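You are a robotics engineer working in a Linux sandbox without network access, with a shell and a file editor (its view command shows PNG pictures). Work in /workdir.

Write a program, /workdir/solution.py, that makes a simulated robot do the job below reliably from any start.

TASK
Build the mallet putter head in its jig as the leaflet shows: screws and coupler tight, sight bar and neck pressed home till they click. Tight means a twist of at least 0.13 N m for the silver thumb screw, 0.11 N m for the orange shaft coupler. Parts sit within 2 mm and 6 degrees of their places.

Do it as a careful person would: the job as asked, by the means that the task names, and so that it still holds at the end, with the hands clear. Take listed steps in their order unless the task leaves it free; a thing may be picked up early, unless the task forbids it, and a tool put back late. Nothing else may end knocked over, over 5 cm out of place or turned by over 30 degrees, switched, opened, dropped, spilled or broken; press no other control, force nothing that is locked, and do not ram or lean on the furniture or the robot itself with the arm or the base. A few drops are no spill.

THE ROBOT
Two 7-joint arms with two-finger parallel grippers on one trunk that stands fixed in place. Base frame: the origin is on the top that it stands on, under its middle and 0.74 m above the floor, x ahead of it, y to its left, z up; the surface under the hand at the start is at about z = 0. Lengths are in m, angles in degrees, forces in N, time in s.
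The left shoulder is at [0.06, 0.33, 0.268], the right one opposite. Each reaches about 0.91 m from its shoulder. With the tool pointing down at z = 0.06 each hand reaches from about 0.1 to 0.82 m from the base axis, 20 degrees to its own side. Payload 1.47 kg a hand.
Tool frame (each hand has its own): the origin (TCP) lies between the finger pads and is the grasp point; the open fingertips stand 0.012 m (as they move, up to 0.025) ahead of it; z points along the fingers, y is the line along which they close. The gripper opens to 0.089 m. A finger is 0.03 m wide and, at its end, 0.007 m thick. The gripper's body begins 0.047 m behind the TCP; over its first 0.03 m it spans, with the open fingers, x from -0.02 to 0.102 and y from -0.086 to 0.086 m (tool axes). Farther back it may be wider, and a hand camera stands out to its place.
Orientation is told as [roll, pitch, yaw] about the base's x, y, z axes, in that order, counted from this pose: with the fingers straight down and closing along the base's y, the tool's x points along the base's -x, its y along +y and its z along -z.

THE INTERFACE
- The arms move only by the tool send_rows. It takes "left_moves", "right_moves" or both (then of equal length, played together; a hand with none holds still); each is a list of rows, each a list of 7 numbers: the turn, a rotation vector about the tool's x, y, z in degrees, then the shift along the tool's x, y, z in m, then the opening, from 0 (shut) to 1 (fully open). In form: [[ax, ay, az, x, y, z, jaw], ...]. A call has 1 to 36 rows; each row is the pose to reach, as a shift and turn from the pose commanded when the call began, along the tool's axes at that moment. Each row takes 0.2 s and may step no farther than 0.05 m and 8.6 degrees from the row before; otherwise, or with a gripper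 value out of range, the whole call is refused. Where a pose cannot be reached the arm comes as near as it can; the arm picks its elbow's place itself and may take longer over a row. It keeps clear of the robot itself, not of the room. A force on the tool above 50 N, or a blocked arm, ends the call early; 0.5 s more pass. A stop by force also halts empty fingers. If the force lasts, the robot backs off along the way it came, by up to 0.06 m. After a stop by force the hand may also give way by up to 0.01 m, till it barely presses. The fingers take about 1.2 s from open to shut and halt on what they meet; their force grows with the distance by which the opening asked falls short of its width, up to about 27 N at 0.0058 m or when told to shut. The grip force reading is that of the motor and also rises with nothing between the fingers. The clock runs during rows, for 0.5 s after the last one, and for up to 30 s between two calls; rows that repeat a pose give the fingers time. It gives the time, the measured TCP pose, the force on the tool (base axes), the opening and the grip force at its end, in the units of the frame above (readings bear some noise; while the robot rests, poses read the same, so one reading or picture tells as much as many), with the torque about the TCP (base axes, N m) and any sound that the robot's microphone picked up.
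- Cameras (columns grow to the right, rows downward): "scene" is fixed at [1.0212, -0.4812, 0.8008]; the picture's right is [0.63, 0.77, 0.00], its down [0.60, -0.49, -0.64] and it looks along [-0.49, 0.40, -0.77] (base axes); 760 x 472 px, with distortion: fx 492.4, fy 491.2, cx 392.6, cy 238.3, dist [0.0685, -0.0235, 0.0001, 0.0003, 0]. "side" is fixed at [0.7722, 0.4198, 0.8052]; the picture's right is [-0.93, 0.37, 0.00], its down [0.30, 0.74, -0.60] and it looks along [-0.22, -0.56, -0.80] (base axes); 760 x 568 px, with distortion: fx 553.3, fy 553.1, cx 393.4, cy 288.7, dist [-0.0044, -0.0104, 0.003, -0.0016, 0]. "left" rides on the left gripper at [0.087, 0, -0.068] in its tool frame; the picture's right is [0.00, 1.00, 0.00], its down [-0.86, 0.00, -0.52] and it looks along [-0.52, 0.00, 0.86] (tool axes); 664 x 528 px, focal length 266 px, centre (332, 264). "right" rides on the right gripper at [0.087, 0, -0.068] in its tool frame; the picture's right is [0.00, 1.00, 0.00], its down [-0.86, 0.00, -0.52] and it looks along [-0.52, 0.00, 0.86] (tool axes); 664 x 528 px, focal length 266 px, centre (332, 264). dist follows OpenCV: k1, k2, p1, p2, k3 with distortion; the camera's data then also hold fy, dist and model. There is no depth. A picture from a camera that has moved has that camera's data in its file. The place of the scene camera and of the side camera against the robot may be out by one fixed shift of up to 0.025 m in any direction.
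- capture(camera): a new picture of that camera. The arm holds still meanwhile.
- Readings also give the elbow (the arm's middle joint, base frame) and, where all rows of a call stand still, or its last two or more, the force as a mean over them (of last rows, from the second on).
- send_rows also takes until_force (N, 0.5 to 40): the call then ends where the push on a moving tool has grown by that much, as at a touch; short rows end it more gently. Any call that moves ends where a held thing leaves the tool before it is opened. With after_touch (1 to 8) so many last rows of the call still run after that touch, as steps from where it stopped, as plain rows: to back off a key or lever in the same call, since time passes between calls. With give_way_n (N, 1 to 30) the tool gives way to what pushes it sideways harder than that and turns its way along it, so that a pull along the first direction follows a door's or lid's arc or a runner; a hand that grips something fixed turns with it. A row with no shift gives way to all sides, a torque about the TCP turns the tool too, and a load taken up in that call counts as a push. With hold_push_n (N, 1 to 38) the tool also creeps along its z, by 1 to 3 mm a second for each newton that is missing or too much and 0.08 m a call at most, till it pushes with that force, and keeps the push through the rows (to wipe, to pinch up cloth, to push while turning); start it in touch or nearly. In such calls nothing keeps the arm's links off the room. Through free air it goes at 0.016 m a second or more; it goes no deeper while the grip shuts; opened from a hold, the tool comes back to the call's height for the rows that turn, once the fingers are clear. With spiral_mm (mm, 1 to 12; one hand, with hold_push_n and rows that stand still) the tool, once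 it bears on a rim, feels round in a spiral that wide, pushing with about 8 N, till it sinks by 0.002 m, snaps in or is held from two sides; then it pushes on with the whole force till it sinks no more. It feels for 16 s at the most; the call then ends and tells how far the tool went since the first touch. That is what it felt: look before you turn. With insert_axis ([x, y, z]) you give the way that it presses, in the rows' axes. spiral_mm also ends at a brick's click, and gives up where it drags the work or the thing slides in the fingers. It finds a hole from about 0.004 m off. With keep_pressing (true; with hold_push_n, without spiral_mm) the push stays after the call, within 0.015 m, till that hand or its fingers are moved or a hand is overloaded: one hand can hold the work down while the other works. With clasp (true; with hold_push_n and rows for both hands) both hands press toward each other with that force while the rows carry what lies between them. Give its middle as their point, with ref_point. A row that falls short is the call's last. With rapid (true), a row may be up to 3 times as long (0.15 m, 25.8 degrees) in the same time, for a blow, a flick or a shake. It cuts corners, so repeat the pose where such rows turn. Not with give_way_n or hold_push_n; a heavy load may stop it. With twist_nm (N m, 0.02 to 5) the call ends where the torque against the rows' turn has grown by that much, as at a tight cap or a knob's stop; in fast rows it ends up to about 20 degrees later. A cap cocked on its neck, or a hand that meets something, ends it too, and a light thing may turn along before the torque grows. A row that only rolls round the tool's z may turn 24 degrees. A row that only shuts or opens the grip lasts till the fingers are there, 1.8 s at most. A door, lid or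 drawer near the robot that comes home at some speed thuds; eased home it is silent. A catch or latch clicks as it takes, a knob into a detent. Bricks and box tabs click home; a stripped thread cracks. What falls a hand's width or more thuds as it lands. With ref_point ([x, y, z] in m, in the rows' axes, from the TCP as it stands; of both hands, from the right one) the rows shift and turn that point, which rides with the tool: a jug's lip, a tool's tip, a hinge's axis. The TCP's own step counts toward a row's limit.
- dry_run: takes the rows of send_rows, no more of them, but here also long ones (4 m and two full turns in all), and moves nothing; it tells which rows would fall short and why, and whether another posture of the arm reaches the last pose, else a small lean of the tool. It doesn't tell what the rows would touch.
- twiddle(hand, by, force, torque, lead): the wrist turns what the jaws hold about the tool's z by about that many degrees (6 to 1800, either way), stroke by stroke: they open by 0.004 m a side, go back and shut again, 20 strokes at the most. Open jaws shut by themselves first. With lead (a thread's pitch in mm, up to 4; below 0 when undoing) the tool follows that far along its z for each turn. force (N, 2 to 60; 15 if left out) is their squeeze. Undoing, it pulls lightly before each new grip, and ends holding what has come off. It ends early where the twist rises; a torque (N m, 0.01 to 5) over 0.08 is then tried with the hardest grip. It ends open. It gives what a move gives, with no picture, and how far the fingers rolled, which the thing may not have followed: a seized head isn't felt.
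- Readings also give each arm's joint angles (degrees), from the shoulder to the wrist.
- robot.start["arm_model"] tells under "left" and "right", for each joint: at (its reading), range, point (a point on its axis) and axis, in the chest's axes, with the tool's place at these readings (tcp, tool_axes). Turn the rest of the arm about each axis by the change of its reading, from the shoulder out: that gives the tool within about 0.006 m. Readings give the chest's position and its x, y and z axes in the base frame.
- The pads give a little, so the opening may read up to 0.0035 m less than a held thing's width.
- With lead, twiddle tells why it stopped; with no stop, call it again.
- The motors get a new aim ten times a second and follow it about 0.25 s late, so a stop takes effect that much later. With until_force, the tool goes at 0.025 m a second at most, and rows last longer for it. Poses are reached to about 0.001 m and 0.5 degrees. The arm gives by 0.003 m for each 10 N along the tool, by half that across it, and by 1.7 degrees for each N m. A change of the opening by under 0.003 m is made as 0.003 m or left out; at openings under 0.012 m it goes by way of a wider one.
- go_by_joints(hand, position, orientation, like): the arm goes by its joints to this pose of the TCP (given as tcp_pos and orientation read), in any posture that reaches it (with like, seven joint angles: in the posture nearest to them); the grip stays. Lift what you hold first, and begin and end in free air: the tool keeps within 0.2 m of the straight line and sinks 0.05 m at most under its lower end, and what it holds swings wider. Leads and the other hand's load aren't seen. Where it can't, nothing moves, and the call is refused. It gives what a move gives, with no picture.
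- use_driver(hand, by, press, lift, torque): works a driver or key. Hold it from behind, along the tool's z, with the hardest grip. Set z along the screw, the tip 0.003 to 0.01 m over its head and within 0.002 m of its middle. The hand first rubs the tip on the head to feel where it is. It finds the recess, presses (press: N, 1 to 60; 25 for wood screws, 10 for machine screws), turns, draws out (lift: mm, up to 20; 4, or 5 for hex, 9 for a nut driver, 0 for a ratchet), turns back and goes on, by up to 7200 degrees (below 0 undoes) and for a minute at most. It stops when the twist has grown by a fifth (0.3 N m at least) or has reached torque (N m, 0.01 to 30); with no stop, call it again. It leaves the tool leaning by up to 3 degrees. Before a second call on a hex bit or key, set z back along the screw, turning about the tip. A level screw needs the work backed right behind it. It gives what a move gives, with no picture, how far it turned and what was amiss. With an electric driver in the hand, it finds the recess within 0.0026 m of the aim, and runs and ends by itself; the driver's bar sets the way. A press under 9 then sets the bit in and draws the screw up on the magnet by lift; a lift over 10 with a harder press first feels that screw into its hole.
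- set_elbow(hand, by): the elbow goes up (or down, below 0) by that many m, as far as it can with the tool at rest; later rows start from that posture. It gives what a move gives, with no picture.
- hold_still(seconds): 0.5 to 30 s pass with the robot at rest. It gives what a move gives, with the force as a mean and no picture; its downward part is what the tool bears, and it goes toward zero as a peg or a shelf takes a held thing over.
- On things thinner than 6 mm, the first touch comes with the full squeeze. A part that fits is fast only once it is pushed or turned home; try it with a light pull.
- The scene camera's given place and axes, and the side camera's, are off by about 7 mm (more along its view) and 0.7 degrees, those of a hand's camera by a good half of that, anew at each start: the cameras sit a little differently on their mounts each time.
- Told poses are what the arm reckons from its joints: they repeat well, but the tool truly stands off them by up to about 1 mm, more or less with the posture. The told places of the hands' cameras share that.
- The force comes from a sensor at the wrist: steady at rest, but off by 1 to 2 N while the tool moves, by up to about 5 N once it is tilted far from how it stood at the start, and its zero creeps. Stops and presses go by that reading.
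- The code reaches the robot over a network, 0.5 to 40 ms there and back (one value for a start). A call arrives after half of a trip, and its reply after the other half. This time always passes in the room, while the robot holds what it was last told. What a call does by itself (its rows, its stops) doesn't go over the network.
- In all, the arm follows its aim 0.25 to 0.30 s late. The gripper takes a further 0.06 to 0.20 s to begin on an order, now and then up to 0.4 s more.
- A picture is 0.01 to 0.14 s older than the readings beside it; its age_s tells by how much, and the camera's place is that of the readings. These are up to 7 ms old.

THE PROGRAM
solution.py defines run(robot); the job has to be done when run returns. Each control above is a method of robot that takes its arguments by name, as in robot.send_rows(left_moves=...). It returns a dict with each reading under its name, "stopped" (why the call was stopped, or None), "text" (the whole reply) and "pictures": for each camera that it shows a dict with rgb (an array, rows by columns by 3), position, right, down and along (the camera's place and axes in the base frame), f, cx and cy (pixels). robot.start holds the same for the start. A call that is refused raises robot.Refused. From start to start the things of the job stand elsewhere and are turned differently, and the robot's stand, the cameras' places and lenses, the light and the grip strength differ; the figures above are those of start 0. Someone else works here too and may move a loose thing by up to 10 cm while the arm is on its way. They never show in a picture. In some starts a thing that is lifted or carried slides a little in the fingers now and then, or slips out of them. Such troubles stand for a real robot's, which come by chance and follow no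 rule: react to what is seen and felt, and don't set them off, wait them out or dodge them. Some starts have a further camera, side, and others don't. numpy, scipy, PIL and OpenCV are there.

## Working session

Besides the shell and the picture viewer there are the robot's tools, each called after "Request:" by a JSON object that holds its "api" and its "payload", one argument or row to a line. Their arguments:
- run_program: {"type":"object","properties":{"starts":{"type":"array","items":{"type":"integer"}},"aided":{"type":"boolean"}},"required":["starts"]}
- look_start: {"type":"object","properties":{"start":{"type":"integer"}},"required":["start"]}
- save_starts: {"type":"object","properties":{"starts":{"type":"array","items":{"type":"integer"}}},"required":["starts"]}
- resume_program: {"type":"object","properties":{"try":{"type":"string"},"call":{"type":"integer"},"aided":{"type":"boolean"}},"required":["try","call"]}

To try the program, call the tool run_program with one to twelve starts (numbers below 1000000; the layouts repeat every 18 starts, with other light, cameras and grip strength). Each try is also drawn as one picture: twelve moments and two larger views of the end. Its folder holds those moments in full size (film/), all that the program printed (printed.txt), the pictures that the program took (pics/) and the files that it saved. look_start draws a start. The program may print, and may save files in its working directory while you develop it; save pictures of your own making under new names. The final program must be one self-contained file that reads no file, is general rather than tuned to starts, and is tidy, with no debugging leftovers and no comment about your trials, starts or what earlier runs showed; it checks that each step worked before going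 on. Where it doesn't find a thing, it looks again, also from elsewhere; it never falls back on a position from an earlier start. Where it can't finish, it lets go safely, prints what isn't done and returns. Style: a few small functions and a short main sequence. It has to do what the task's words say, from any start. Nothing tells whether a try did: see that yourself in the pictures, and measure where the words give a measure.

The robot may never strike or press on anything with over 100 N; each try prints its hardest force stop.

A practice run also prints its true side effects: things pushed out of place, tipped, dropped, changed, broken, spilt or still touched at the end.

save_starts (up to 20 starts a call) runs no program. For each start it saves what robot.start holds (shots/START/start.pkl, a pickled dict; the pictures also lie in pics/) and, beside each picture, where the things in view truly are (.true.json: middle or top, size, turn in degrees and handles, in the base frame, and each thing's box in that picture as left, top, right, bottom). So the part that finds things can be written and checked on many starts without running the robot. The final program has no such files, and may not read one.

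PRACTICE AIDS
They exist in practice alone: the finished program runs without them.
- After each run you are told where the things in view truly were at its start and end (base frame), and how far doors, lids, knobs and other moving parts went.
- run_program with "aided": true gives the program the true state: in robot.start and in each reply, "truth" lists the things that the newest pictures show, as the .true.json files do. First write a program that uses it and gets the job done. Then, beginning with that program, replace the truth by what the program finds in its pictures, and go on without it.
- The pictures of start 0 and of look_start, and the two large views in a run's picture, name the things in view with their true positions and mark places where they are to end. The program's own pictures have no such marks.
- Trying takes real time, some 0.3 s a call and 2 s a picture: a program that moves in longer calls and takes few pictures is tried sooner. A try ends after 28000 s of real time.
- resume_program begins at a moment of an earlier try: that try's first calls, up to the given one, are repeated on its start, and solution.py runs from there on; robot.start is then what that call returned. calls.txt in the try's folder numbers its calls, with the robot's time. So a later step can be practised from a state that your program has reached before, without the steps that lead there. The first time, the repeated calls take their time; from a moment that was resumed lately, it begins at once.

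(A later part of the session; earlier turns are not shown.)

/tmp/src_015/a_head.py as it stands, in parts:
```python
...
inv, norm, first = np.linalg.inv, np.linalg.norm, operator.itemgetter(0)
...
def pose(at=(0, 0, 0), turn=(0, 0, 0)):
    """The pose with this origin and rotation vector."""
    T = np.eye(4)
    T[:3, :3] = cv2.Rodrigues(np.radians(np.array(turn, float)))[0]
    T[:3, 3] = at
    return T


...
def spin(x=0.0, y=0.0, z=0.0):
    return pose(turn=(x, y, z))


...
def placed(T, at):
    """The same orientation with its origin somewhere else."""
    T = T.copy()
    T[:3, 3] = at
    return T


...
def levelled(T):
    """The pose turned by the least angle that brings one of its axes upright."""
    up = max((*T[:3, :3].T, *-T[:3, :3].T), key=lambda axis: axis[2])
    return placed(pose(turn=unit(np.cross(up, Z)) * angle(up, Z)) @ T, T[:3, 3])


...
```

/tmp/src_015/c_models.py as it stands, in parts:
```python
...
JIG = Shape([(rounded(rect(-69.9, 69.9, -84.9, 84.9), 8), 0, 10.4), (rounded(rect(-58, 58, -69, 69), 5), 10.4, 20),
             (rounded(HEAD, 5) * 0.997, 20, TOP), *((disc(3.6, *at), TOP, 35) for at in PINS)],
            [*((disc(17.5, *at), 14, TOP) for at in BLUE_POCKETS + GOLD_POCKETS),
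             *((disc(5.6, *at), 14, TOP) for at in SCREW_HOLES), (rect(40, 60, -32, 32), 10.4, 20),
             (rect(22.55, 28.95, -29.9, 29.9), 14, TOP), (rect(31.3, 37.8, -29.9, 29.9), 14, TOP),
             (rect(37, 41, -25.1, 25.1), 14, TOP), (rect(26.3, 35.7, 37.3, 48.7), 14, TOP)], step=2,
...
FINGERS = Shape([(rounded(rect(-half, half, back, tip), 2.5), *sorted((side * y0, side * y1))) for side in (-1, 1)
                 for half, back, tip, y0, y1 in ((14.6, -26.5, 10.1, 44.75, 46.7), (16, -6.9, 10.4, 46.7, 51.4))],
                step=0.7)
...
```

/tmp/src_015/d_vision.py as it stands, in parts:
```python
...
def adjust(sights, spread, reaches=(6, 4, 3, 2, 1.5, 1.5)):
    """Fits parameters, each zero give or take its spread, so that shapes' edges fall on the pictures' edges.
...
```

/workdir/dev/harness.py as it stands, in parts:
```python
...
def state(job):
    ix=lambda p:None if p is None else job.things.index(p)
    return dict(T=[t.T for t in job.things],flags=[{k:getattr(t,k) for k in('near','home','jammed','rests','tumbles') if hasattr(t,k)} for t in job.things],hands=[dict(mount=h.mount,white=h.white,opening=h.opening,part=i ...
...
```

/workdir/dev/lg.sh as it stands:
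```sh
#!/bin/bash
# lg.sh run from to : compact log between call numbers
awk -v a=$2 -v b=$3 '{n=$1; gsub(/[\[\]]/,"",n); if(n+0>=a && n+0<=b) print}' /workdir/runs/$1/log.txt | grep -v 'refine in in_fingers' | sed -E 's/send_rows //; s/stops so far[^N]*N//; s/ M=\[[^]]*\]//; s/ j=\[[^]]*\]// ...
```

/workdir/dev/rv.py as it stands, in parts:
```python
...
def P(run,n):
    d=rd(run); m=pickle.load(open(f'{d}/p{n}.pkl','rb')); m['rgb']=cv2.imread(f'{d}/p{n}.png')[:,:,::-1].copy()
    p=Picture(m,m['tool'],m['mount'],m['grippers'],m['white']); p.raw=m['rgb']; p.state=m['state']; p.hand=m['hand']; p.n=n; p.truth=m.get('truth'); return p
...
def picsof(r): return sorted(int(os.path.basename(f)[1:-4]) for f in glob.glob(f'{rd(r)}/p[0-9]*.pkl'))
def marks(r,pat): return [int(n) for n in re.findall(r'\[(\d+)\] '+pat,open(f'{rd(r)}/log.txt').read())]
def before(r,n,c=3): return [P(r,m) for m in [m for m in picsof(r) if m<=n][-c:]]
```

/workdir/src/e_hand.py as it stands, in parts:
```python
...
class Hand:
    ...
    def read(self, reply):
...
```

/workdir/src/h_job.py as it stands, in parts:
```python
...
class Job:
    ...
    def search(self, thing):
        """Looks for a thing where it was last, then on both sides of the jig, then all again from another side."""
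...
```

View /workdir/runs/016_start27/film.png

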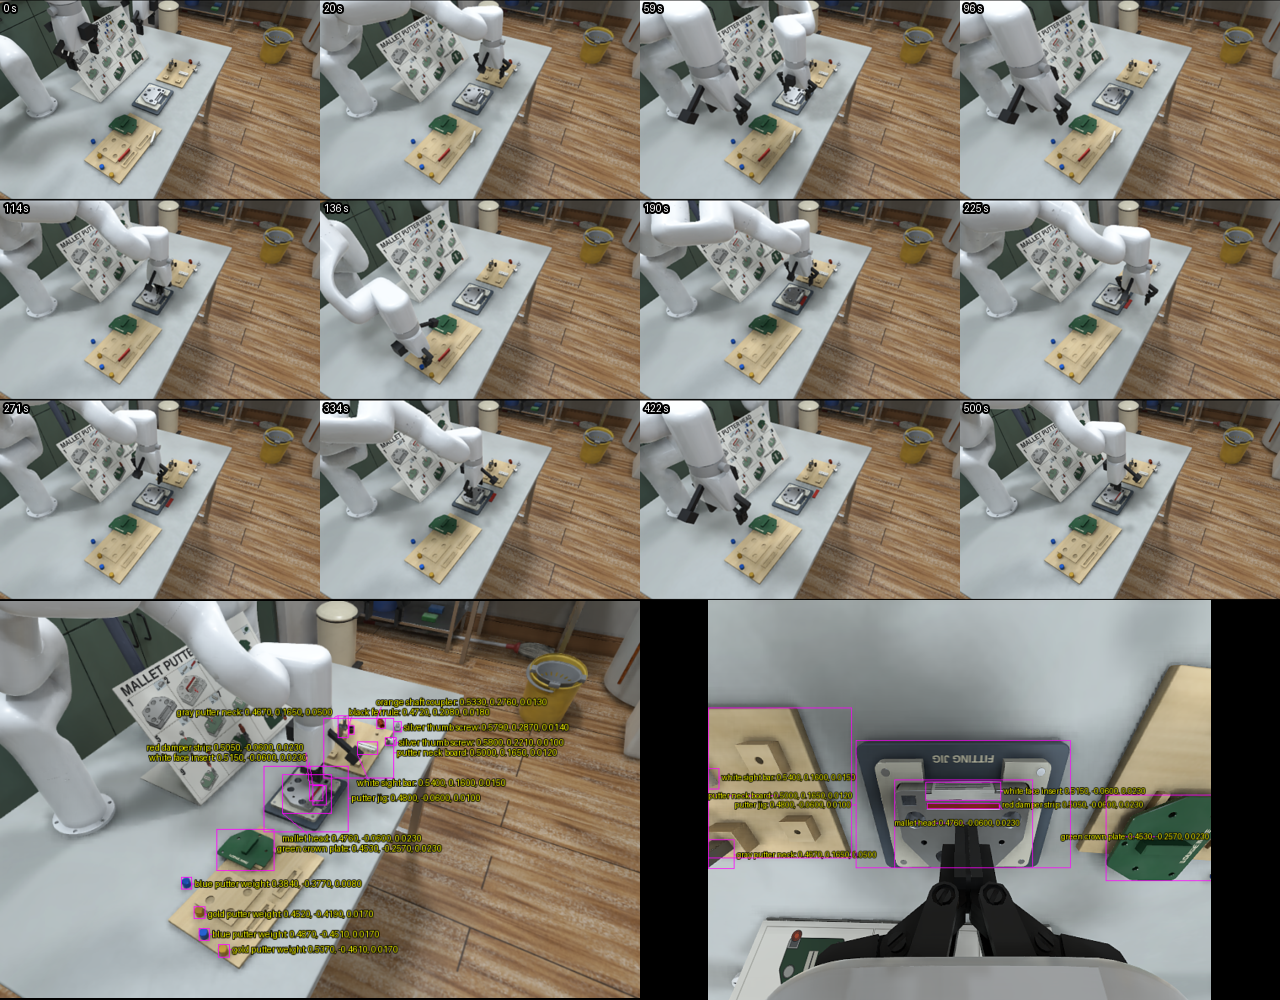

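```bash
cd /workdir; dev/lg.sh 016_start27 170 300 180 | grep -v "o=\[[-0-9. ]* \(89\|90\)[0-9.]*\]" | cut -c1-190; cat dev/rv.py | head -60
```

```text
[171] find damper 1.83 [552.1 -49.3 4. ] tilt 100.1 yaw -0.6
[171] grip damper right 13.0 w58+8 tilt108 at[-22.5 0. 12.3] final=False -> w5+8 tilt0 at[ 0. 0. 33.4] final=True
 172 t=288.4 r p=[489.9 -93.8 72.2] o=[ 0. 0. 179.9] F=[ 0.7 0.5 -0.2] w=88.9/0.0 
 174 t=290.0 r p=[490.7 -4.3 69. ] o=[ 0.1 0. 179.8] F=[0.4 0.2 0. ] w=88.9/0.0 
 176 t=291.2 r p=[559.7 -49.8 67.7] o=[ 0. 0. 179.8] F=[ 0.6 0.3 -0.2] w=88.9/0.0 
[177] locate damper 1.61 [551.8 -48.5 3.6] tilt 92.9 yaw -9.2 moved [-0.1 0.7 0.6]
[177] way up [567.8 -48.6 2.8] tilt 87.1 yaw -9.2
[177] grip damper right 17.1 w58+8 tilt90 at[21.5 0. -1. ] final=False -> w5+8 tilt0 at[ 0. 0. 33.4] final=True
 178 t=294.9 r p=[571. -48.6 49.1] o=[ -0.5 -2.9 179.8] F=[0.6 0.6 0. ] w=65.9/0.0 
 179 t=296.6 r {'until_force': 5} p=[570.2 -48.8 24.2] o=[ -0.5 -2.9 179.8] F=[0.4 0.4 0. ] w=65.9/0.1 
 180 t=298.8 r p=[570.9 -48.9 26.7] o=[ -0.6 -3. 179.8] F=[ 0.5 -0.9 5.2] w=0.0/21.0 
 181 t=301.1 r p=[570.7 -49.3 27. ] o=[ -0.6 -3.1 179.8] F=[ 0.6 0.5 -0.2] w=66.2/0.1 
[181] FAILED Failed('the fingers missed the damper')
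 182 t=302.7 r p=[572.2 -48.9 69.8] o=[ -0.6 -3.1 179.8] F=[0.4 0.6 0. ] w=66.2/0.0 
 183 t=306.2 r p=[ 499.4 -430.7 299.3] o=[-0.3 0.1 90. ] F=[ 0.7 0.6 -0.1] w=66.2/0.1 
[183] CHECKPOINT recovered t 306.2 real 259 cpu 51
 184 t=310.4 r p=[602.2 116. 130. ] o=[-0.2 0.1 90. ] F=[ 0.6 0.5 -0.3] w=88.6/0.0 
 192 t=317.8 r p=[ 620.6 -109.1 130.2] o=[ 0.1 0.1 90. ] F=[ 0.3 0.4 -0.1] w=88.6/0.0 
 194 t=319.4 r p=[ 470.2 -169.2 130.8] o=[-0.1 0. 90. ] F=[ 0.5 0.4 -0.3] w=88.6/0.1 
 196 t=321.0 r p=[ 620.7 -228.7 130.2] o=[ 0. 0.1 90. ] F=[0.3 0.4 0. ] w=88.6/0.1 
[197] find damper 1.66 [551.1 -12.3 4.1] tilt 102.3 yaw 0.3
[197] grip damper right 12.2 w58+8 tilt108 at[-22.5 0. 12.3] final=False -> w5+8 tilt0 at[ 0. 0. 33.4] final=True
 198 t=333.6 r p=[489.7 -58.9 71.8] o=[ 0.3 0. -178.6] F=[ 0.3 0.5 -0.3] w=88.6/0.1 
 200 t=335.6 r p=[487.2 31.3 81.3] o=[ 0.3 0. -178.7] F=[ 0.2 0.6 -0.1] w=88.6/0.0 
 202 t=337.6 r p=[559.3 -11.6 68.3] o=[ -0.1 -0.1 -178.6] F=[ 0.3 0.5 -0.2] w=88.6/0.0 
[203] locate damper 1.57 [550.9 -12.1 3.1] tilt 91.6 yaw 160.8 moved [-0. 0.2 0.5]
[203] way up [566.9 -11.8 2.9] tilt 90.0 yaw -19.2
[203] grip damper right 12.5 w58+8 tilt90 at[20. 0. -1.] final=False -> w5+8 tilt0 at[ 0. 0. 33.4] final=True
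 204 t=340.7 r p=[567.7 -11. 47.8] o=[ -0.1 -0.1 -178.6] F=[ 0.2 0.6 -0.1] w=66.2/0.1 
 205 t=342.5 r {'until_force': 5} p=[567.7 -11.8 22.6] o=[ -0.1 0. -178.6] F=[ 0.2 0.7 -0.2] w=66.2/0.1 
 206 t=344.7 r p=[568.4 -11.4 26.9] o=[ -0.2 -0.2 -178.6] F=[0.4 0.1 2.7] w=0.0/21.0 stopped in row 1 : the held thing left the tool
 207 t=346.7 r p=[569.5 -11.3 26.5] o=[ -0.2 -0.3 -178.4] F=[ 0.4 0.6 -0.2] w=65.9/0.0 
[207] FAILED Failed('the fingers missed the damper')
 208 t=348.0 r p=[568.9 -11.8 72. ] o=[ -0.2 -0.3 -178.4] F=[ 0.2 0.5 -0.3] w=65.9/0.1 
[209] CHECKPOINT recovered t 351.1 real 332 cpu 63
 210 t=354.8 r p=[586. 138.6 130.5] o=[ 0. 0.1 90. ] F=[ 0.2 0.5 -0.4] w=88.9/0.0 
 214 t=357.9 r p=[620.2 48.1 130.2] o=[ 0. -0.1 90. ] F=[ 0. 0.4 -0.1] w=88.9/0.0 
 216 t=359.5 r p=[469.5 -11.2 129.6] o=[-0.1 -0.2 90. ] F=[ 0. 0.6 -0.2] w=88.9/0.0 
 218 t=361.1 r p=[620.1 -71.5 129.4] o=[ 0.1 -0.1 90. ] F=[-0.1 0.5 -0.2] w=88.9/0.0 
[223] find damper 1.77 [569.1 -9.9 1.4] tilt 81.2 yaw -178.9
[223] grip damper right 17.4 w58+8 tilt84 at[-20.9 0. 1.1] final=False -> w5+8 tilt0 at[ 0. 0. 33.4] final=True
 224 t=376.7 r p=[493.2 -56.6 72.1] o=[ 0. 0.2 -178.5] F=[ 0.1 0.6 -0.3] w=88.9/0.1 
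 226 t=379.1 r p=[489.4 32.4 92. ] o=[ -0.1 0.1 -178.2] F=[-0.2 0.3 -0.3] w=88.9/0.1 
 228 t=380.7 r p=[560.8 -10.4 68. ] o=[ -0.1 0.1 -178.2] F=[ 0.1 0.7 -0.2] w=88.9/0.1 
[229] locate damper 1.60 [569.1 -9. 3. ] tilt 88.0 yaw 161.4 moved [-0.1 0.9 0.6]
[229] way up [553.2 -9.5 3.3] tilt 90.0 yaw -18.6
[229] grip damper right 11.1 w58+8 tilt90 at[-20. 0. 17.] final=False -> w5+8 tilt0 at[ 0. 0. 33.4] final=True
 230 t=383.8 r p=[570.2 -9.3 48.8] o=[ -0.1 0.1 -178.2] F=[ 0. 0.7 -0.5] w=65.9/0.0 
 231 t=385.6 r {'until_force': 5} p=[570.5 -9.3 23.4] o=[ -0.1 0.1 -178.2] F=[-0.1 0.6 -0.2] w=65.9/0.1 
 232 t=387.8 r p=[570.7 -8.9 26.9] o=[ 0.1 -0.2 -178.2] F=[0.2 0.6 1.8] w=0.0/21.3 stopped in row 1 : the held thing left the tool
 233 t=389.7 r p=[571.2 -8.9 26.7] o=[ 0.1 -0.2 -178.2] F=[ 0.2 0.6 -0.4] w=65.9/0.1 
[233] FAILED Failed('the fingers missed the damper')
 234 t=391.1 r p=[570.9 -8.7 72. ] o=[ 0.1 -0.2 -178.2] F=[ 0.1 0.8 -0.2] w=65.9/0.1 
[236] CHECKPOINT recovered t 396.2 real 401 cpu 74
 239 t=401.8 r p=[470.3 110.8 130.5] o=[-0.2 -0.2 90. ] F=[ 0.3 0.5 -0.2] w=88.9/0.1 
 241 t=403.4 r p=[620.2 50.9 129.7] o=[-0.1 -0.2 90. ] F=[ 0.3 0.5 -0.2] w=88.9/0.2 
 243 t=405.8 r p=[470.1 -8.9 130.1] o=[ 0. -0.1 90. ] F=[ 0.3 0.3 -0.4] w=88.9/0.0 
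 245 t=407.4 r p=[620.8 -68.6 130. ] o=[ 0. -0.1 90. ] F=[ 0.2 0.3 -0.3] w=88.9/0.0 
 247 t=409.0 r p=[ 469.7 -128.5 129.8] o=[-0.1 -0.2 90. ] F=[ 0.2 0.3 -0.2] w=88.9/0.1 
 249 t=410.6 r p=[ 620.2 -188.7 130.2] o=[ 0. -0.1 90. ] F=[ 0.2 0.4 -0.4] w=88.9/0.0 
[250] find damper 1.70 [553.1 17.3 2.4] tilt 94.9 yaw -176.3
 251 t=421.8 r p=[ 499.8 -430.1 301. ] o=[-0.1 0.1 90. ] F=[ 0.2 0.6 -0.1] w=88.9/0.1 
[251] grip damper left 11.7 w58+8 tilt96 at[-20.9 0. 14.9] final=False -> w5+8 tilt0 at[ 0. 0. 33.4] final=True
 252 t=425.5 l p=[492.4 -29.5 68.5] o=[ 0. 0. -178.3] F=[0. 0.4 0.1] w=88.9/0.0 
 254 t=427.3 l p=[489.6 60.6 97.5] o=[ 0.1 0.1 -178.2] F=[-0.1 0.1 0.1] w=88.9/0.2 
 256 t=428.9 l p=[561.3 17.3 67.7] o=[ 0. 0. -178.2] F=[-0.3 0.3 0.1] w=88.9/0.2 
[257] locate damper 1.51 [570.9 18.6 3.2] tilt 91.1 yaw -179.0 moved [1.8 0.8 1.2]
[257] way up [570.9 18.6 3. ] tilt 90.0 yaw -177.3
[257] grip damper left 11.0 w58+8 tilt90 at[20. 0. 3.] final=False -> w5+8 tilt0 at[ 0. 0. 33.4] final=True
 258 t=432.2 l p=[567.9 18.6 47.8] o=[ 0. 0. -177.7] F=[0.1 0.2 0.3] w=65.9/0.0 
 259 t=433.9 l {'until_force': 5} p=[567.5 18.2 22.8] o=[ 0. 0. -177.7] F=[-0.1 0.5 0.2] w=65.9/0.1 
 260 t=435.5 l p=[567.6 18.2 23.2] o=[ 0. 0.1 -178.1] F=[0.1 0.3 0.7] w=58.0/26.7 
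 261 t=436.8 l p=[567.8 18.6 43. ] o=[ 0. 0.1 -178.1] F=[-0.1 0.5 -0.1] w=58.0/26.1 
[261] CHECKPOINT picked damper t 436.8 real 469 cpu 86
 262 t=442.6 l p=[500.4 -60.8 150.2] o=[-54.8 -30.1 -54.6] F=[0.3 0.2 0.4] w=58.0/26.3 
 263 t=450.4 r p=[ 547.2 -180.8 208. ] o=[ 21.5 52.4 -28. ] F=[ 0.5 0.7 -0.2] w=88.9/0.1 
 264 t=451.8 r p=[ 550.2 -159.2 199.9] o=[45. 45.2 0.2] F=[0.4 0.3 0.1] w=88.9/0.0 
 265 t=453.0 r p=[ 538.1 -106.5 216.8] o=[45. 45.2 0.1] F=[0.4 0.4 0.1] w=88.9/0.0 
 267 t=454.2 r p=[ 498.9 -163.5 176.8] o=[44.5 44.9 -0.5] F=[0.6 0.5 0.3] w=88.9/0.0 
 269 t=455.4 r p=[ 520.5 -117.5 169.9] o=[44.4 45. -0.3] F=[0.4 0.4 0.2] w=88.9/0.2 
 271 t=456.4 l p=[500.3 -60.6 150. ] o=[-54.7 -30.2 -54.7] F=[0.3 0.4 0.3] w=58.0/26.4 
[271] in_fingers damper 0.62 slid [-0.6 0.2 1.5] [-0.2 -0.1 0.4]
 272 t=458.5 r p=[ 515.2 -111.8 164.3] o=[44.8 44.6 -0.1] F=[0.4 0.6 0.3] w=13.3/0.1 
 273 t=460.0 r {'until_force': 5} p=[505.2 -97.4 154.9] o=[44.8 44.6 -0.1] F=[0.5 0.2 0.2] w=13.3/0.1 
 274 t=461.4 r p=[505. -97.4 154.7] o=[44.7 44.6 -0.2] F=[ 0. -0.1 0.1] w=5.0/25.3 
 275 t=462.7 l p=[500.3 -60.4 150. ] o=[-54.7 -30.2 -54.7] F=[0.4 0.4 0.2] w=65.9/0.0 
 276 t=464.1 l p=[520. -31.9 170.2] o=[-54.7 -30.2 -54.7] F=[0.2 0.2 0.3] w=65.9/0.1 
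 277 t=465.2 l p=[545.5 3.2 194.9] o=[-54.6 -30.2 -54.7] F=[0.6 0.3 0. ] w=65.9/0.1 
 278 t=468.1 l p=[500.2 309.8 301. ] o=[ -0.1 0.1 -89.8] F=[0. 0.1 0. ] w=65.9/0.1 
[278] CHECKPOINT fetched damper t 468.1 real 526 cpu 87
 279 t=472.7 r p=[ 545.5 -120.6 79.8] o=[ 0.2 0. -90.2] F=[ 0.1 0.4 -0.1] w=4.7/25.2 
 281 t=474.0 r p=[ 465.5 -120.8 80.4] o=[ 0. 0. -89.9] F=[ 0.1 0.4 -0.1] w=4.7/25.1 
 283 t=475.9 r p=[505.9 -60.9 79.9] o=[ 0. 0. -89.9] F=[0.2 0.5 0. ] w=4.7/25.4 
[284] refine in measure_base share 0.64 n=3080 moved [ 0.1 0.6 -0. ] [0. 0.1 0. ] [479.7 -59.8 -0.1] tilt 0.1 yaw 0.0
[284] in_fingers damper 0.49 slid [-0.2 -0.1 -0.3] [-0.4 0.3 0.1]
 285 t=482.2 r p=[505.2 -60.4 70.4] o=[ 0.1 0. 90. ] F=[ 0.1 0.3 -0.1] w=4.7/25.6 
[285] tool [505.4 -59.7 48.3] short 9
 286 t=483.4 r {'until_force': 4} p=[505.5 -60.1 63.5] o=[ 0.1 0. 90. ] F=[0.1 0.3 0.8] w=4.7/25.0 stopped in row 2 : FORCE
 288 t=488.2 r p=[504.6 -61.1 54.3] o=[ 0. 0.4 90. ] F=[-0.7 0.3 1.4] w=13.3/0.9 
 290 t=490.8 r p=[460.8 -29.8 75.6] o=[ 0. -0.1 90. ] F=[ 0.3 0.1 -0.1] w=82.8/0.0 
 292 t=492.1 r p=[550.6 -30.2 75.6] o=[ 0. -0.1 90. ] F=[ 0.2 0.4 -0.1] w=88.9/0.0 
 294 t=493.4 r p=[505.6 -69.5 75.4] o=[-0.1 -0.1 90. ] F=[0.4 0.4 0. ] w=88.9/0.0 
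[295] refine in measure_base share 0.64 n=3305 moved [ 0.2 -1. 0.2] [-0.1 -0.1 -0. ] [479.9 -60.8 0.1] tilt 0.1 yaw 0.0
[295] check damper 1.31 [ 0.3 -0.5 0.1] [ 0. 0.1 -0.1] home False
 296 t=497.4 r p=[505.4 -61.2 63.6] o=[ 0.2 -0.1 179.9] F=[ 0.3 0.3 -0.2] w=0.0/21.7 
 297 t=498.5 r {'until_force': 4} p=[505.9 -60.7 53.8] o=[ 0.2 -0.1 179.8] F=[ 0. 0.5 -0.2] w=0.0/21.5 
 298 t=499.9 r p=[505.8 -60.7 94.2] o=[ 0.1 0. 179.9] F=[ 0.4 0.4 -0.2] w=0.0/21.4 
[298] pressed damper top at 55.6
[298] CHECKPOINT placed damper t 499.9 real 582 cpu 88
[298] END ['blue weight', 'blue weight', 'gold weight', 'gold weight', 'crown', 'thumb screw', 'thumb screw', 'sight bar', 'neck', 'ferrule', 'coupler'] real 582 rss 224
# run viewer helpers
exec(open('/workdir/dev/tk.py').read())
import os
TH=make_things()
def rd(run): return glob.glob(f'/workdir/runs/{run:03d}_*')[0] if isinstance(run,int) else '/workdir/runs/'+run
def P(run,n):
    d=rd(run); m=pickle.load(open(f'{d}/p{n}.pkl','rb')); m['rgb']=cv2.imread(f'{d}/p{n}.png')[:,:,::-1].copy()
    p=Picture(m,m['tool'],m['mount'],m['grippers'],m['white']); p.raw=m['rgb']; p.state=m['state']; p.hand=m['hand']; p.n=n; p.truth=m.get('truth'); return p
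def world(st):
    for t,T in zip(TH,st['T']): t.T=T
    return TH
def cropat(p,at,r=30,size=400,items=()):
    c=moved(inv(p.camera),np.array(at,float)); u=p.pixels(c); R=r*p.f/c[2]; s=size/(2*R)
    A=np.array([[s,0,size/2-s*u[0]],[0,s,size/2-s*u[1]]])
    im=cv2.warpAffine(p.raw[:,:,::-1],A,(size,size),flags=cv2.INTER_CUBIC)
    for it in items:
        idx,px,n=p.outline(it[0],inv(p.camera)@it[1],it[2] if len(it)>2 else ())
        for q in px@A[:,:2].T+A[:,2]: cv2.circle(im,tuple(np.int32(np.round(q*16))),14,(255,0,255),-1,cv2.LINE_AA,4)
    cv2.putText(im,str(p.n),(3,14),0,.5,(0,255,255),1)
    return im
def show(T): return 'None' if T is None else f"{T[:3,3]} tilt {angle(T[:3,2],(0,0,1)):.1f} yaw {np.degrees(np.arctan2(T[1,0],T[0,0])):.1f}"
import re
def picsof(r): return sorted(int(os.path.basename(f)[1:-4]) for f in glob.glob(f'{rd(r)}/p[0-9]*.pkl'))
def marks(r,pat): return [int(n) for n in re.findall(r'\[(\d+)\] '+pat,open(f'{rd(r)}/log.txt').read())]
def before(r,n,c=3): return [P(r,m) for m in [m for m in picsof(r) if m<=n][-c:]]
```

```bash
cd /workdir; python3 - <<'E'
import glob,re
for f in sorted(glob.glob('runs/01[3-6]_*/log.txt')):
    L=open(f).read().split('\n')
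    for i,l in enumerate(L):
        if ' pressed ' in l:
            out=[]
            for m in L[max(0,i-6):i]:
                if 'w=0.' in m and ('until_force' in m or 'hold_push' in m):
                    p=re.search(r'p=\[([^]]*)\]',m).group(1).split(); F=re.search(r'F=\[([^]]*)\]',m).group(1).split()
                    out.append(f"{m.split()[3]} {'push' if 'hold_push' in m else 'touch'} z={p[2]} Fz={F[2]}{' STOP' if 'stopped' in m else ''}")
            print(f[5:16],l,'|',' ; '.join(out))
E
```

```text
014_start12 [87] pressed face insert top at 55.6 | r touch z=55.3 Fz=2.3
014_start12 [134] pressed damper top at 55.6 | l touch z=55.5 Fz=0.6 STOP
014_start12 [164] pressed blue weight top at 55.6 | r touch z=55. Fz=2.2
014_start12 [209] pressed blue weight top at 55.6 | l touch z=55.6 Fz=0.6 STOP
014_start12 [255] pressed gold weight top at 55.6 | l touch z=55.5 Fz=0.6 STOP
014_start12 [286] pressed gold weight top at 55.6 | r touch z=55.4 Fz=2.4
014_start20 [87] pressed face insert top at 55.5 | r touch z=55.1 Fz=2.8
014_start20 [117] pressed damper top at 55.5 | l touch z=55.5 Fz=0.7 STOP
014_start20 [147] pressed blue weight top at 55.5 | r touch z=55.3 Fz=0.4 STOP
014_start20 [176] pressed blue weight top at 55.5 | r touch z=55.3 Fz=2.3
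014_start20 [205] pressed gold weight top at 55.5 | r touch z=55. Fz=2.1
014_start20 [234] pressed gold weight top at 55.5 | r touch z=55. Fz=2.3
014_start25 [87] pressed face insert top at 55.5 | l touch z=55.3 Fz=0.9 STOP
014_start25 [143] pressed damper top at 55.5 | r touch z=55.7 Fz=2.1 STOP
014_start25 [172] pressed blue weight top at 55.5 | r touch z=55.8 Fz=0.9 STOP
014_start25 [201] pressed blue weight top at 55.5 | r touch z=55.6 Fz=0.1 STOP
014_start25 [230] pressed gold weight top at 55.5 | r touch z=55.7 Fz=0.4 STOP
014_start25 [259] pressed gold weight top at 55.5 | r touch z=55.6 Fz=2.8
014_start26 [88] pressed face insert top at 55.6 | r touch z=55.3 Fz=0.6 STOP
014_start26 [117] pressed damper top at 55.6 | r touch z=55.2 Fz=3.1
014_start26 [146] pressed blue weight top at 55.6 | r touch z=55.4 Fz=2.9
014_start26 [176] pressed blue weight top at 55.6 | r touch z=55.2 Fz=0.9 STOP
014_start26 [206] pressed gold weight top at 55.6 | r touch z=55. Fz=2.7
014_start26 [235] pressed gold weight top at 55.6 | r touch z=55.2 Fz=2.8
014_start28 [88] pressed face insert top at 55.6 | r touch z=55.9 Fz=0.6 STOP
014_start28 [117] pressed damper top at 55.6 | r touch z=55.6 Fz=0.5 STOP
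014_start28 [146] pressed blue weight top at 55.6 | r touch z=55.6 Fz=0.8 STOP
014_start28 [175] pressed blue weight top at 55.6 | r touch z=55.7 Fz=0.8 STOP
014_start28 [204] pressed gold weight top at 55.6 | r touch z=55.5 Fz=0.6 STOP
014_start28 [233] pressed gold weight top at 55.6 | r touch z=55.7 Fz=0.6 STOP
014_start31 [159] pressed face insert top at 55.5 | r touch z=55.4 Fz=2.4
014_start31 [188] pressed damper top at 55.5 | r touch z=55.5 Fz=1.1 STOP
014_start31 [217] pressed blue weight top at 55.5 | r touch z=55.4 Fz=0.6 STOP
014_start31 [246] pressed blue weight top at 55.5 | r touch z=55.4 Fz=0.9 STOP
014_start31 [275] pressed gold weight top at 55.5 | r touch z=55.3 Fz=0.9 STOP
014_start31 [326] pressed gold weight top at 55.5 | r touch z=55.4 Fz=2.8
014_start32 [176] pressed face insert top at 55.5 | r touch z=55.3 Fz=0.6 STOP
014_start32 [206] pressed damper top at 55.5 | r touch z=55.4 Fz=2.9
014_start32 [252] pressed blue weight top at 55.5 | l touch z=54.2 Fz=2.1
014_start34 [87] pressed face insert top at 55.6 | r touch z=55.4 Fz=-0.1 STOP
014_start34 [116] pressed damper top at 55.6 | r touch z=55.5 Fz=0.5 STOP
014_start34 [145] pressed blue weight top at 55.6 | r touch z=55.7 Fz=0.4 STOP
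014_start34 [175] pressed blue weight top at 55.6 | r touch z=55.2 Fz=1.9
014_start34 [204] pressed gold weight top at 55.6 | r touch z=55.1 Fz=0.2 STOP
014_start34 [233] pressed gold weight top at 55.6 | r touch z=54.9 Fz=0.7 STOP
014_start35 [106] pressed face insert top at 55.6 | l touch z=55.5 Fz=1.1 STOP
014_start35 [214] pressed damper top at 55.6 | l touch z=55.4 Fz=1.7 STOP
014_start35 [245] pressed blue weight top at 55.6 | r touch z=55.3 Fz=0.4 STOP
014_start35 [291] pressed blue weight top at 55.6 | l touch z=55.2 Fz=0.6 STOP
014_start35 [321] pressed gold weight top at 55.6 | r touch z=55.5 Fz=0.4 STOP
014_start35 [351] pressed gold weight top at 55.6 | r touch z=55.3 Fz=0.7 STOP
015_start18 [87] pressed face insert top at 55.6 | r touch z=55.3 Fz=1.5
015_start18 [116] pressed damper top at 55.4 | r touch z=55.1 Fz=0.4 STOP
015_start18 [145] pressed blue weight top at 55.6 | r touch z=55.1 Fz=0.4 STOP
015_start18 [175] pressed blue weight top at 55.5 | r touch z=55.3 Fz=0.5 STOP
015_start18 [204] pressed gold weight top at 55.7 | r touch z=55.2 Fz=0.4 STOP
015_start18 [233] pressed gold weight top at 55.5 | r touch z=55.2 Fz=0.6 STOP
015_start19 [88] pressed face insert top at 55.5 | r touch z=55.3 Fz=0.4 STOP
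015_start19 [118] pressed damper top at 55.7 | l touch z=54.9 Fz=2.7
015_start19 [148] pressed blue weight top at 55.6 | r touch z=55.4 Fz=0.6 STOP
015_start19 [178] pressed blue weight top at 55.4 | r touch z=55.3 Fz=3.1
015_start19 [207] pressed gold weight top at 55.5 | r touch z=55.4 Fz=2.6
015_start19 [252] pressed gold weight top at 55.6 | l touch z=55. Fz=0.6 STOP
015_start19 [296] pressed crown top at 67.7 | l touch z=68.3 Fz=0.9 STOP
015_start21 [104] pressed face insert top at 55.5 | l touch z=55.1 Fz=0.9 STOP
015_start21 [134] pressed damper top at 55.6 | r touch z=55.8 Fz=2.1
015_start21 [163] pressed blue weight top at 55.8 | r touch z=55.5 Fz=0.7 STOP
015_start21 [192] pressed blue weight top at 55.8 | r touch z=55.7 Fz=2.2
015_start21 [221] pressed gold weight top at 55.9 | r touch z=55.6 Fz=1.5
015_start21 [250] pressed gold weight top at 55.8 | r touch z=55.6 Fz=0.6 STOP
015_start22 [88] pressed face insert top at 55.8 | l touch z=55.4 Fz=1.2 STOP
015_start22 [121] pressed damper top at 55.9 | r touch z=57.2 Fz=0.5 STOP ; r push z=57.2 Fz=9.2 ; r push z=57.2 Fz=21.4 ; r push z=57. Fz=28.8
015_start22 [151] pressed blue weight top at 55.8 | r touch z=57. Fz=0.2 STOP
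015_start22 [180] pressed blue weight top at 55.9 | r touch z=57.2 Fz=0.3 STOP
015_start22 [210] pressed gold weight top at 55.7 | l touch z=55.1 Fz=1.1 STOP
015_start22 [241] pressed gold weight top at 55.8 | r touch z=57.2 Fz=0.3 STOP ; r push z=57.1 Fz=9.8
015_start23 [104] pressed face insert top at 55.9 | l touch z=55.5 Fz=0.4 STOP
015_start23 [134] pressed damper top at 56.0 | r touch z=55.9 Fz=0.6 STOP
015_start23 [179] pressed blue weight top at 55.8 | l touch z=55.6 Fz=0.1 STOP
015_start23 [209] pressed blue weight top at 55.8 | r touch z=55.7 Fz=1.4 STOP
015_start23 [239] pressed gold weight top at 55.9 | l touch z=55.7 Fz=0.5 STOP
015_start23 [270] pressed gold weight top at 56.0 | r touch z=55.7 Fz=1.4 STOP
015_start24 [88] pressed face insert top at 56.1 | r touch z=55.4 Fz=2.
015_start24 [118] pressed damper top at 56.0 | r touch z=55.5 Fz=2.6
015_start24 [163] pressed blue weight top at 55.7 | l touch z=55.3 Fz=0.5 STOP
015_start24 [193] pressed blue weight top at 56.0 | r touch z=55.6 Fz=2.8
015_start24 [222] pressed gold weight top at 55.9 | r touch z=55.4 Fz=0.7 STOP
015_start24 [251] pressed gold weight top at 55.7 | r touch z=55.4 Fz=0.8 STOP
015_start27 [87] pressed face insert top at 55.5 | r touch z=53.5 Fz=0.
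015_start29 [88] pressed face insert top at 55.4 | r touch z=55.2 Fz=1. STOP
015_start29 [117] pressed damper top at 55.3 | r touch z=55.2 Fz=1.2 STOP
015_start29 [146] pressed blue weight top at 55.4 | r touch z=54.9 Fz=1.1 STOP
015_start29 [175] pressed blue weight top at 55.6 | r touch z=55. Fz=2.4
015_start29 [204] pressed gold weight top at 55.4 | r touch z=55.1 Fz=0.7 STOP
015_start29 [234] pressed gold weight top at 55.6 | r touch z=55. Fz=1. STOP
015_start32 [87] pressed face insert top at 55.8 | r touch z=55.6 Fz=0.7 STOP
015_start32 [117] pressed damper top at 55.4 | r touch z=55.5 Fz=0.4 STOP
015_start32 [162] pressed blue weight top at 55.5 | l touch z=53.9 Fz=1.1
015_start32 [192] pressed blue weight top at 55.8 | r touch z=55.5 Fz=0.3 STOP
015_start32 [221] pressed gold weight top at 55.9 | r touch z=55.2 Fz=2.9
015_start32 [250] pressed gold weight top at 55.8 | r touch z=55.3 Fz=0.1 STOP
015_start33 [88] pressed face insert top at 55.8 | r touch z=55.5 Fz=1. STOP
015_start33 [118] pressed damper top at 55.9 | r touch z=55.5 Fz=0.6 STOP
015_start33 [148] pressed blue weight top at 55.7 | r touch z=55.4 Fz=3.
015_start33 [178] pressed blue weight top at 55.7 | r touch z=55.4 Fz=3.1
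015_start33 [223] pressed gold weight top at 55.6 | l touch z=55.8 Fz=0.8 STOP
015_start33 [253] pressed gold weight top at 55.7 | r touch z=55.4 Fz=1.1 STOP
016_start27 [298] pressed damper top at 55.6 | r touch z=53.8 Fz=-0.2
```

```bash
cd /workdir; for f in runs/015_*/log.txt runs/014_*/log.txt; do echo "$f $(grep calibrated $f | sed -E 's/\[[0-9]+\] calibrated//; s/tilt.*//; s/ +/ /g' | tr '\n' '|')"; done | cut -c6-220
```

```text
015_start18/log.txt  [-0.1 -0.4 0.7] [-0.02, 0.05, 0.0] [530.2 -60.7 -0. ] | [-0.1 0.4 -0.2] [0.2, 0.03, -0.09] [529.7 -59.9 -0.1] |
015_start19/log.txt  [-0.2 0.2 -0.1] [0.14, 0.04, -0.08] [530.4 90.5 0.1] | [-0.2 0.2 0.1] [0.14, -0.16, -0.49] [529.8 90.8 -0.1] |
015_start21/log.txt  [ 0.3 -0.6 0.3] [-0.35, -0.23, -0.14] [530.8 39.5 0. ] | [ 0.4 -0.4 0.1] [-0.24, -0.2, 0.04] [529.9 39.9 -0.1] |
015_start22/log.txt  [-0.3 -0.4 1.1] [0.25, 0.13, -0.03] [530.1 141.2 0. ] | [-0.3 -0.3 0.1] [-0.14, 0.02, -0.25] [529.9 140.3 0. ] |
015_start23/log.txt  [-0.3 -0.5 0.4] [-0.26, 0.27, 0.16] [480.6 139.8 0. ] | [-0.4 -0.1 0.1] [-0.07, 0.2, -0.05] [480.5 139.9 0.2] |
015_start24/log.txt  [-0.3 0.5 -0.2] [0.31, 0.13, -0.06] [530. 89.7 -0.1] | [ 0.1 0.5 -0.7] [0.09, -0.02, 0.11] [529.7 89.9 -0. ] |
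015_start27/log.txt  [-0.2 1.6 -1.8] [0.36, 0.08, -0.01] [479.5 -60. -0. ] | [ 0.6 -0.4 0.2] [-0.21, -0.29, 0.04] [481.1 -59.5 0.1] |
015_start29/log.txt  [-0. 0.1 -0.1] [0.03, 0.02, 0.03] [529.8 39.7 -0.1] | [ 0.3 0.3 -0.1] [0.21, -0.11, 0.12] [530. 40.1 0.1] |
015_start32/log.txt  [0.1 0.1 0. ] [0.05, -0.06, -0.05] [530.1 -10. 0.1] | [-0.4 0.7 -1. ] [0.11, 0.03, -0.29] [529.9 -9.9 -0.1] |
015_start33/log.txt  [-0. -0.5 0.2] [-0.26, 0.0, -0.03] [529.7 90. 0. ] | [ 0. -0.8 0.5] [-0.38, -0.02, 0.01] [530.5 90.6 0.2] |
014_start12/log.txt  [ 0.7 -0.5 0.2] [-0.36, -0.36, 0.04] [530.2 39.9 -0.1] | [ 0.1 -0.1 0.1] [-0.05, -0.03, 0.01] [530.3 40. 0.1] |
014_start20/log.txt  [ 0. -0.1 0.1] [-0.04, -0.06, -0.12] [529.9 90.1 -0.1] | [ 0.3 0.6 -0.3] [0.35, -0.12, 0.01] [530. 90.2 -0.1] |
014_start22/log.txt  [-0.3 0.4 0. ] [0.32, 0.0, -0.23] [530.5 141.3 0.2] | [-0.5 -0.4 0.1] [-0.2, 0.09, -0.38] [530. 140.1 0. ] |
014_start25/log.txt  [-0.4 0.2 0. ] [0.16, 0.18, -0.04] [530.4 139.9 0.1] | [ 0. 0.3 -0.2] [0.2, 0.0, 0.01] [530.3 139.8 -0. ] |
014_start26/log.txt  [ 0.8 0.2 -0. ] [0.1, -0.29, 0.25] [529.7 40.5 -0.1] | [ 0.1 0.3 -0.1] [0.18, -0.06, 0.01] [529.8 39.8 -0. ] |
014_start28/log.txt  [ 0.3 -0.6 0.4] [-0.34, -0.16, 0.03] [530. -59.7 0.1] | [ 0.1 0.1 -0. ] [0.06, -0.0, 0.06] [530.1 -59.8 0. ] |
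014_start31/log.txt  [-0.2 -0.5 0.3] [-0.31, 0.05, -0.12] [530.2 89.7 0. ] | [ 0.3 -0.2 0.1] [-0.13, -0.17, 0.01] [530.1 89.9 -0.1] |
014_start32/log.txt  [ 0.1 0.1 -0. ] [0.09, -0.07, -0.01] [530. -10.1 0. ] | [-0.3 0.8 -1.1] [0.16, 0.03, -0.23] [530.1 -9.8 -0.1] |
014_start34/log.txt  [ 0.2 0.4 -0.5] [0.12, 0.36, 0.76] [530.3 -9.9 0.1] | [-0.4 -0.1 -0.1] [-0.1, 0.06, -0.31] [529.1 -10. -0. ] |
014_start35/log.txt  [-0.5 -0.6 0.2] [-0.27, 0.17, -0.19] [480.1 38.9 0. ] | [0.1 0. 0. ] [0.04, -0.04, 0.02] [479.8 40.3 0.1] |
```

```bash
cd /workdir; cat dev/tk.py | head -30; cat > dev/cal2.py <<'E'
exec(open('/workdir/dev/rv.py').read())
import sys
def cal(mount,T,pictures,sz,st=0.02,k=3):
    T, bare = levelled(placed(T, (*T[:2, 3], 0))), [copy.copy(p) for p in pictures[::k]]
    for picture in bare: picture.grippers = ()
    def sights(x):
        in_camera, jig = inv(mount @ pose(x[:3], x[3:6])), T @ pose(x[6:9], x[9:])
        return ([(p, JIG, in_camera @ inv(p.tool) @ jig, ()) for p in pictures]
                + [(p, FINGERS, in_camera @ spin(x=90), ()) for p in bare])
    x, _ = adjust(sights, (1, 1, 1, 0.3, 0.3, 0.3, 3, 3, sz, st, st, 1))
    return mount @ pose(x[:3], x[3:6]), T @ pose(x[6:9], x[9:]),x
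for run in sys.argv[1:]:
    L=open(f'/workdir/runs/{run}/log.txt').read().split('\n')
    touch={'l':[],'r':[]}
    for i,l in enumerate(L):
        if ' pressed ' in l and 'crown' not in l:
            for m in L[max(0,i-6):i]:
                if 'w=0.' in m and 'until_force' in m:
                    z=float(re.search(r'p=\[([^]]*)\]',m).group(1).split()[2]); F=float(re.search(r'F=\[([^]]*)\]',m).group(1).split()[2])
                    touch[m.split()[3]].append(z-55.56+(0.1*F if 'stopped' not in m else 0))
    for n in marks(run,'calibrated'):
        ps=before(run,n,6); h=ps[0].hand
        nxt=[m for m in picsof(run) if m>n][0]; T=P(run,nxt).state['T'][0]
        m0=ps[-1].mount
        for p in ps: p.mount=m0
        out=[]
        for sz,st in (0.1,0.02),(1.5,0.02),(1.5,0.1):
            m,U,x=cal(m0,T,ps,sz,st); out.append(f'dm {(m[:3,3]-m0[:3,3]).round(1)} jz {U[2,3]:+.2f}')
        print(run,h[0],f'touch {np.median(touch[h[0]]) if touch[h[0]] else np.nan:+.2f} n={len(touch[h[0]])}',' | '.join(out),flush=True)
E
cat dev/par.sh; timeout 560 dev/par.sh dev/cal2.py "$(cd runs; ls -d 015_*)" "$(cd runs; ls -d 014_*)"
```

```text
# dev toolkit: loads src/*.py into one namespace
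import glob,pickle,sys
from scipy.spatial import cKDTree
for _f in sorted(glob.glob('/workdir/src/[a-y]_*.py')): exec(compile(open(_f).read(),_f,'exec'))
def rpyT(o,p): 
    T=np.eye(4); T[:3,:3]=Rotation.from_euler('xyz',o,degrees=True).as_matrix(); T=T@DOWN; T[:3,3]=np.array(p)*1e3; return T
M0=placed(spin(y=-31.15)@spin(z=90),(87,0,-68))
def camT(c):
    C=np.eye(4); U,_,Vt=np.linalg.svd(np.c_[c['right'],c['down'],c['along']]); C[:3,:3]=U@Vt; C[:3,3]=np.array(c['position'])*1e3; return C
def loadp(f,mode='tool'):
    r=pickle.load(open(f,'rb')); h=list(r['pictures'])[0]; c=r['pictures'][h]
    C=camT(c); tool=C@inv(M0); told=tool
    if 'state' in r:
        s=r['state']; told=rpyT(s[h+'_orientation'],s[h+'_tcp_pos'])
        if mode=='tool': tool=told
    g=[(tool,gripper_boxes(88.7))] if 'gripper_boxes' in globals() else []
    p=Picture(c,tool,M0.copy(),g); p.raw=c['rgb']; p.told=told; p.toldcam=C; p.state=r.get('state'); p.name=f; return p
def draw(p,items,scale=3,crop=None,pad=25):
    img=cv2.resize(p.raw[:,:,::-1],None,fx=scale,fy=scale,interpolation=cv2.INTER_CUBIC); allp=[]
    for it in items:
        shape,T=it[:2]
        idx,px,n=p.outline(shape,inv(p.camera)@T,it[2] if len(it)>2 else ()); allp.append(px)
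        for u in (px+.5)*scale-.5: cv2.circle(img,tuple(np.int32(np.round(u*16))),12,(255,0,255),-1,cv2.LINE_AA,4)
    if crop:
        c=(p.pixels(moved(inv(p.camera)@items[0][1],items[0][0].centre))*scale).astype(int); r=int(crop*scale)
        img=cv2.getRectSubPix(img,(2*r,2*r),(float(c[0]),float(c[1])))
    return img
def ortho(p,T,x0,x1,y0,y1,s):
    X,Y=np.meshgrid(np.arange(x0,x1,s),np.arange(y0,y1,s),indexing='ij'); P=moved(T,np.dstack([X,Y,X*0]))
    uv=p.pixels(moved(inv(p.camera),P)).astype(np.float32)
#!/bin/bash
# par.sh script "args1" "args2"
export OMP_NUM_THREADS=1 OPENBLAS_NUM_THREADS=1; cd /workdir
python3 $1 $2 > /tmp/a.txt 2>&1 & python3 $1 $3 > /tmp/b.txt 2>&1; wait; cat /tmp/a.txt /tmp/b.txt
015_start18 r touch -0.36 n=6 dm [-0.  -0.1  0.8] jz -0.02 | dm [-0.  -0.1  0.8] jz -0.04 | dm [-0.  -0.1  0.8] jz -0.02
015_start18 l touch +nan n=0 dm [-0.2 -0.1 -0.4] jz -0.13 | dm [-0.2 -0.1 -0.3] jz -0.42 | dm [-0.2 -0.1 -0.3] jz -0.42
015_start19 r touch -0.06 n=4 dm [-0.1 -0.2 -0.2] jz +0.09 | dm [-0.1 -0.2 -0.2] jz +0.28 | dm [-0.1 -0.2 -0.2] jz +0.26
015_start19 l touch -0.48 n=2 dm [-0.2 -0.2 -0. ] jz -0.10 | dm [-0.2 -0.2  0.1] jz -0.29 | dm [-0.2 -0.2  0. ] jz -0.26
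015_start21 r touch +0.19 n=5 dm [0.4 0.3 0.6] jz +0.01 | dm [0.4 0.3 0.6] jz +0.04 | dm [0.4 0.3 0.6] jz +0.02
015_start21 l touch -0.46 n=1 dm [0.3 0.4 0.3] jz -0.06 | dm [0.3 0.4 0.4] jz -0.15 | dm [0.3 0.4 0.4] jz -0.15
015_start22 r touch +1.64 n=4 dm [-0.3 -0.3  1.2] jz +0.00 | dm [-0.3 -0.3 -0.3] jz +1.61 | dm [-0.2 -0.3 -0.3] jz +1.58
015_start22 l touch -0.31 n=2 dm [ 0.2 -0.3  0.3] jz +0.05 | dm [ 0.2 -0.3  0.2] jz +0.11 | dm [ 0.2 -0.3  0.2] jz +0.11
015_start23 r touch +0.14 n=3 dm [ 0.3 -0.3  0.6] jz +0.03 | dm [ 0.3 -0.3  0.6] jz +0.07 | dm [ 0.3 -0.3  0.6] jz +0.08
015_start23 l touch +0.04 n=3 dm [ 0.1 -0.4  0.1] jz +0.16 | dm [ 0.1 -0.4  0.1] jz +0.35 | dm [ 0.1 -0.4  0.1] jz +0.34
015_start24 r touch +0.04 n=5 dm [-0.4 -0.3 -0.4] jz -0.07 | dm [-0.4 -0.3 -0.4] jz -0.23 | dm [-0.4 -0.3 -0.4] jz -0.23
015_start24 l touch -0.26 n=1 dm [-0.1  0.1 -0.8] jz -0.04 | dm [-0.1  0.1 -0.1] jz -0.80 | dm [-0.1  0.1 -0.1] jz -0.81
015_start27 r touch -2.06 n=1 dm [-0.4 -0.2 -2.3] jz -0.03 | dm [-0.4 -0.2 -0.5] jz -1.88 | dm [-0.4 -0.2 -0.5] jz -1.93
015_start27 l touch +nan n=0 dm [0.2 0.6 0.4] jz +0.06 | dm [0.2 0.6 0.3] jz +0.21 | dm [0.2 0.6 0.3] jz +0.22
015_start29 r touch -0.41 n=6 dm [-0.  -0.  -0.1] jz -0.14 | dm [-0. -0. -0.] jz -0.38 | dm [-0.  -0.  -0.1] jz -0.38
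015_start29 l touch +nan n=0 dm [-0.2  0.3 -0.2] jz +0.11 | dm [-0.2  0.3 -0.3] jz +0.30 | dm [-0.2  0.3 -0.3] jz +0.30
015_start32 r touch -0.06 n=5 dm [-0.   0.1 -0. ] jz +0.07 | dm [-0.1  0.1 -0.1] jz +0.23 | dm [-0.1  0.1 -0.1] jz +0.25
015_start32 l touch -1.55 n=1 dm [-0.1 -0.4 -1.2] jz -0.08 | dm [-0.1 -0.4 -0.3] jz -1.20 | dm [-0.1 -0.4 -0.3] jz -1.21
015_start33 r touch -0.06 n=5 dm [ 0.3 -0.   0.5] jz +0.03 | dm [ 0.3 -0.   0.4] jz +0.10 | dm [ 0.3 -0.   0.4] jz +0.11
015_start33 l touch +0.24 n=1 dm [0.4 0.  0.9] jz +0.16 | dm [0.4 0.  0.5] jz +0.59 | dm [0.4 0.1 0.5] jz +0.60
014_start12 r touch -0.03 n=3 dm [0.3 0.7 0.5] jz -0.08 | dm [0.3 0.7 0.5] jz -0.19 | dm [0.3 0.7 0.5] jz -0.19
014_start12 l touch -0.06 n=3 dm [0.  0.1 0.1] jz +0.06 | dm [0.  0.1 0.1] jz +0.19 | dm [0.1 0.1 0.1] jz +0.17
014_start20 r touch -0.26 n=5 dm [0.  0.  0.1] jz -0.09 | dm [-0.  -0.   0.1] jz -0.37 | dm [-0.  -0.   0.1] jz -0.37
014_start20 l touch -0.06 n=1 dm [-0.4  0.3 -0.6] jz -0.07 | dm [-0.3  0.3 -0.5] jz -0.33 | dm [-0.3  0.3 -0.5] jz -0.33
014_start22 r touch +nan n=0 dm [-0.2 -0.2  1.6] jz -0.02 | dm [-0.2 -0.2 -0.3] jz +1.82 | dm [-0.2 -0.2 -0.3] jz +1.80
014_start22 l touch +nan n=0 dm [ 0.3 -0.5  0.3] jz +0.05 | dm [ 0.3 -0.5  0.3] jz +0.12 | dm [ 0.3 -0.6  0.3] jz +0.11
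014_start25 r touch +0.14 n=5 dm [-0.2 -0.4 -0.1] jz +0.14 | dm [-0.2 -0.4 -0.1] jz +0.39 | dm [-0.2 -0.4 -0.1] jz +0.39
014_start25 l touch -0.26 n=1 dm [-0.2  0.  -0.3] jz -0.03 | dm [-0.2  0.  -0.3] jz -0.07 | dm [-0.2  0.  -0.3] jz -0.08
014_start26 r touch -0.17 n=6 dm [-0.1  0.8 -0.1] jz -0.06 | dm [-0.1  0.8 -0.1] jz -0.17 | dm [-0.1  0.8 -0.1] jz -0.18
014_start26 l touch +nan n=0 dm [-0.2  0.1 -0.3] jz -0.00 | dm [-0.2  0.1 -0.3] jz -0.00 | dm [-0.2  0.1 -0.3] jz -0.02
014_start28 r touch +0.09 n=6 dm [0.4 0.3 0.6] jz +0.14 | dm [0.4 0.3 0.5] jz +0.38 | dm [0.4 0.3 0.5] jz +0.37
014_start28 l touch +nan n=0 dm [-0.1  0.1 -0.1] jz +0.03 | dm [-0.1  0.1 -0.1] jz +0.09 | dm [-0.1  0.1 -0.1] jz +0.10
014_start31 r touch -0.11 n=6 dm [ 0.3 -0.2  0.5] jz +0.01 | dm [ 0.3 -0.2  0.5] jz +0.02 | dm [ 0.3 -0.2  0.5] jz +0.02
014_start31 l touch +nan n=0 dm [0.1 0.3 0.2] jz -0.05 | dm [0.1 0.3 0.2] jz -0.16 | dm [0.2 0.4 0.2] jz -0.17
014_start32 r touch -0.07 n=2 dm [-0.1  0.1 -0.1] jz +0.04 | dm [-0.1  0.1 -0.1] jz +0.13 | dm [-0.1  0.1 -0.1] jz +0.14
014_start32 l touch -1.15 n=1 dm [-0.1 -0.3 -1.4] jz -0.10 | dm [-0.2 -0.3 -0.3] jz -1.35 | dm [-0.2 -0.3 -0.3] jz -1.36
014_start34 r touch -0.17 n=6 dm [-0.1  0.2 -0.7] jz +0.09 | dm [-0.1  0.2 -0.7] jz +0.21 | dm [-0.1  0.2 -0.7] jz +0.23
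014_start34 l touch +nan n=0 dm [ 0.1 -0.4 -0. ] jz -0.00 | dm [ 0.1 -0.4  0.2] jz -0.25 | dm [ 0.1 -0.4  0.2] jz -0.24
014_start35 r touch -0.26 n=3 dm [ 0.4 -0.5  0.5] jz +0.04 | dm [ 0.4 -0.5  0.4] jz +0.15 | dm [ 0.4 -0.5  0.4] jz +0.16
014_start35 l touch -0.16 n=3 dm [-0.   0.1  0. ] jz +0.08 | dm [-0.   0.1 -0. ] jz +0.24 | dm [-0.1  0.1 -0.1] jz +0.25
```

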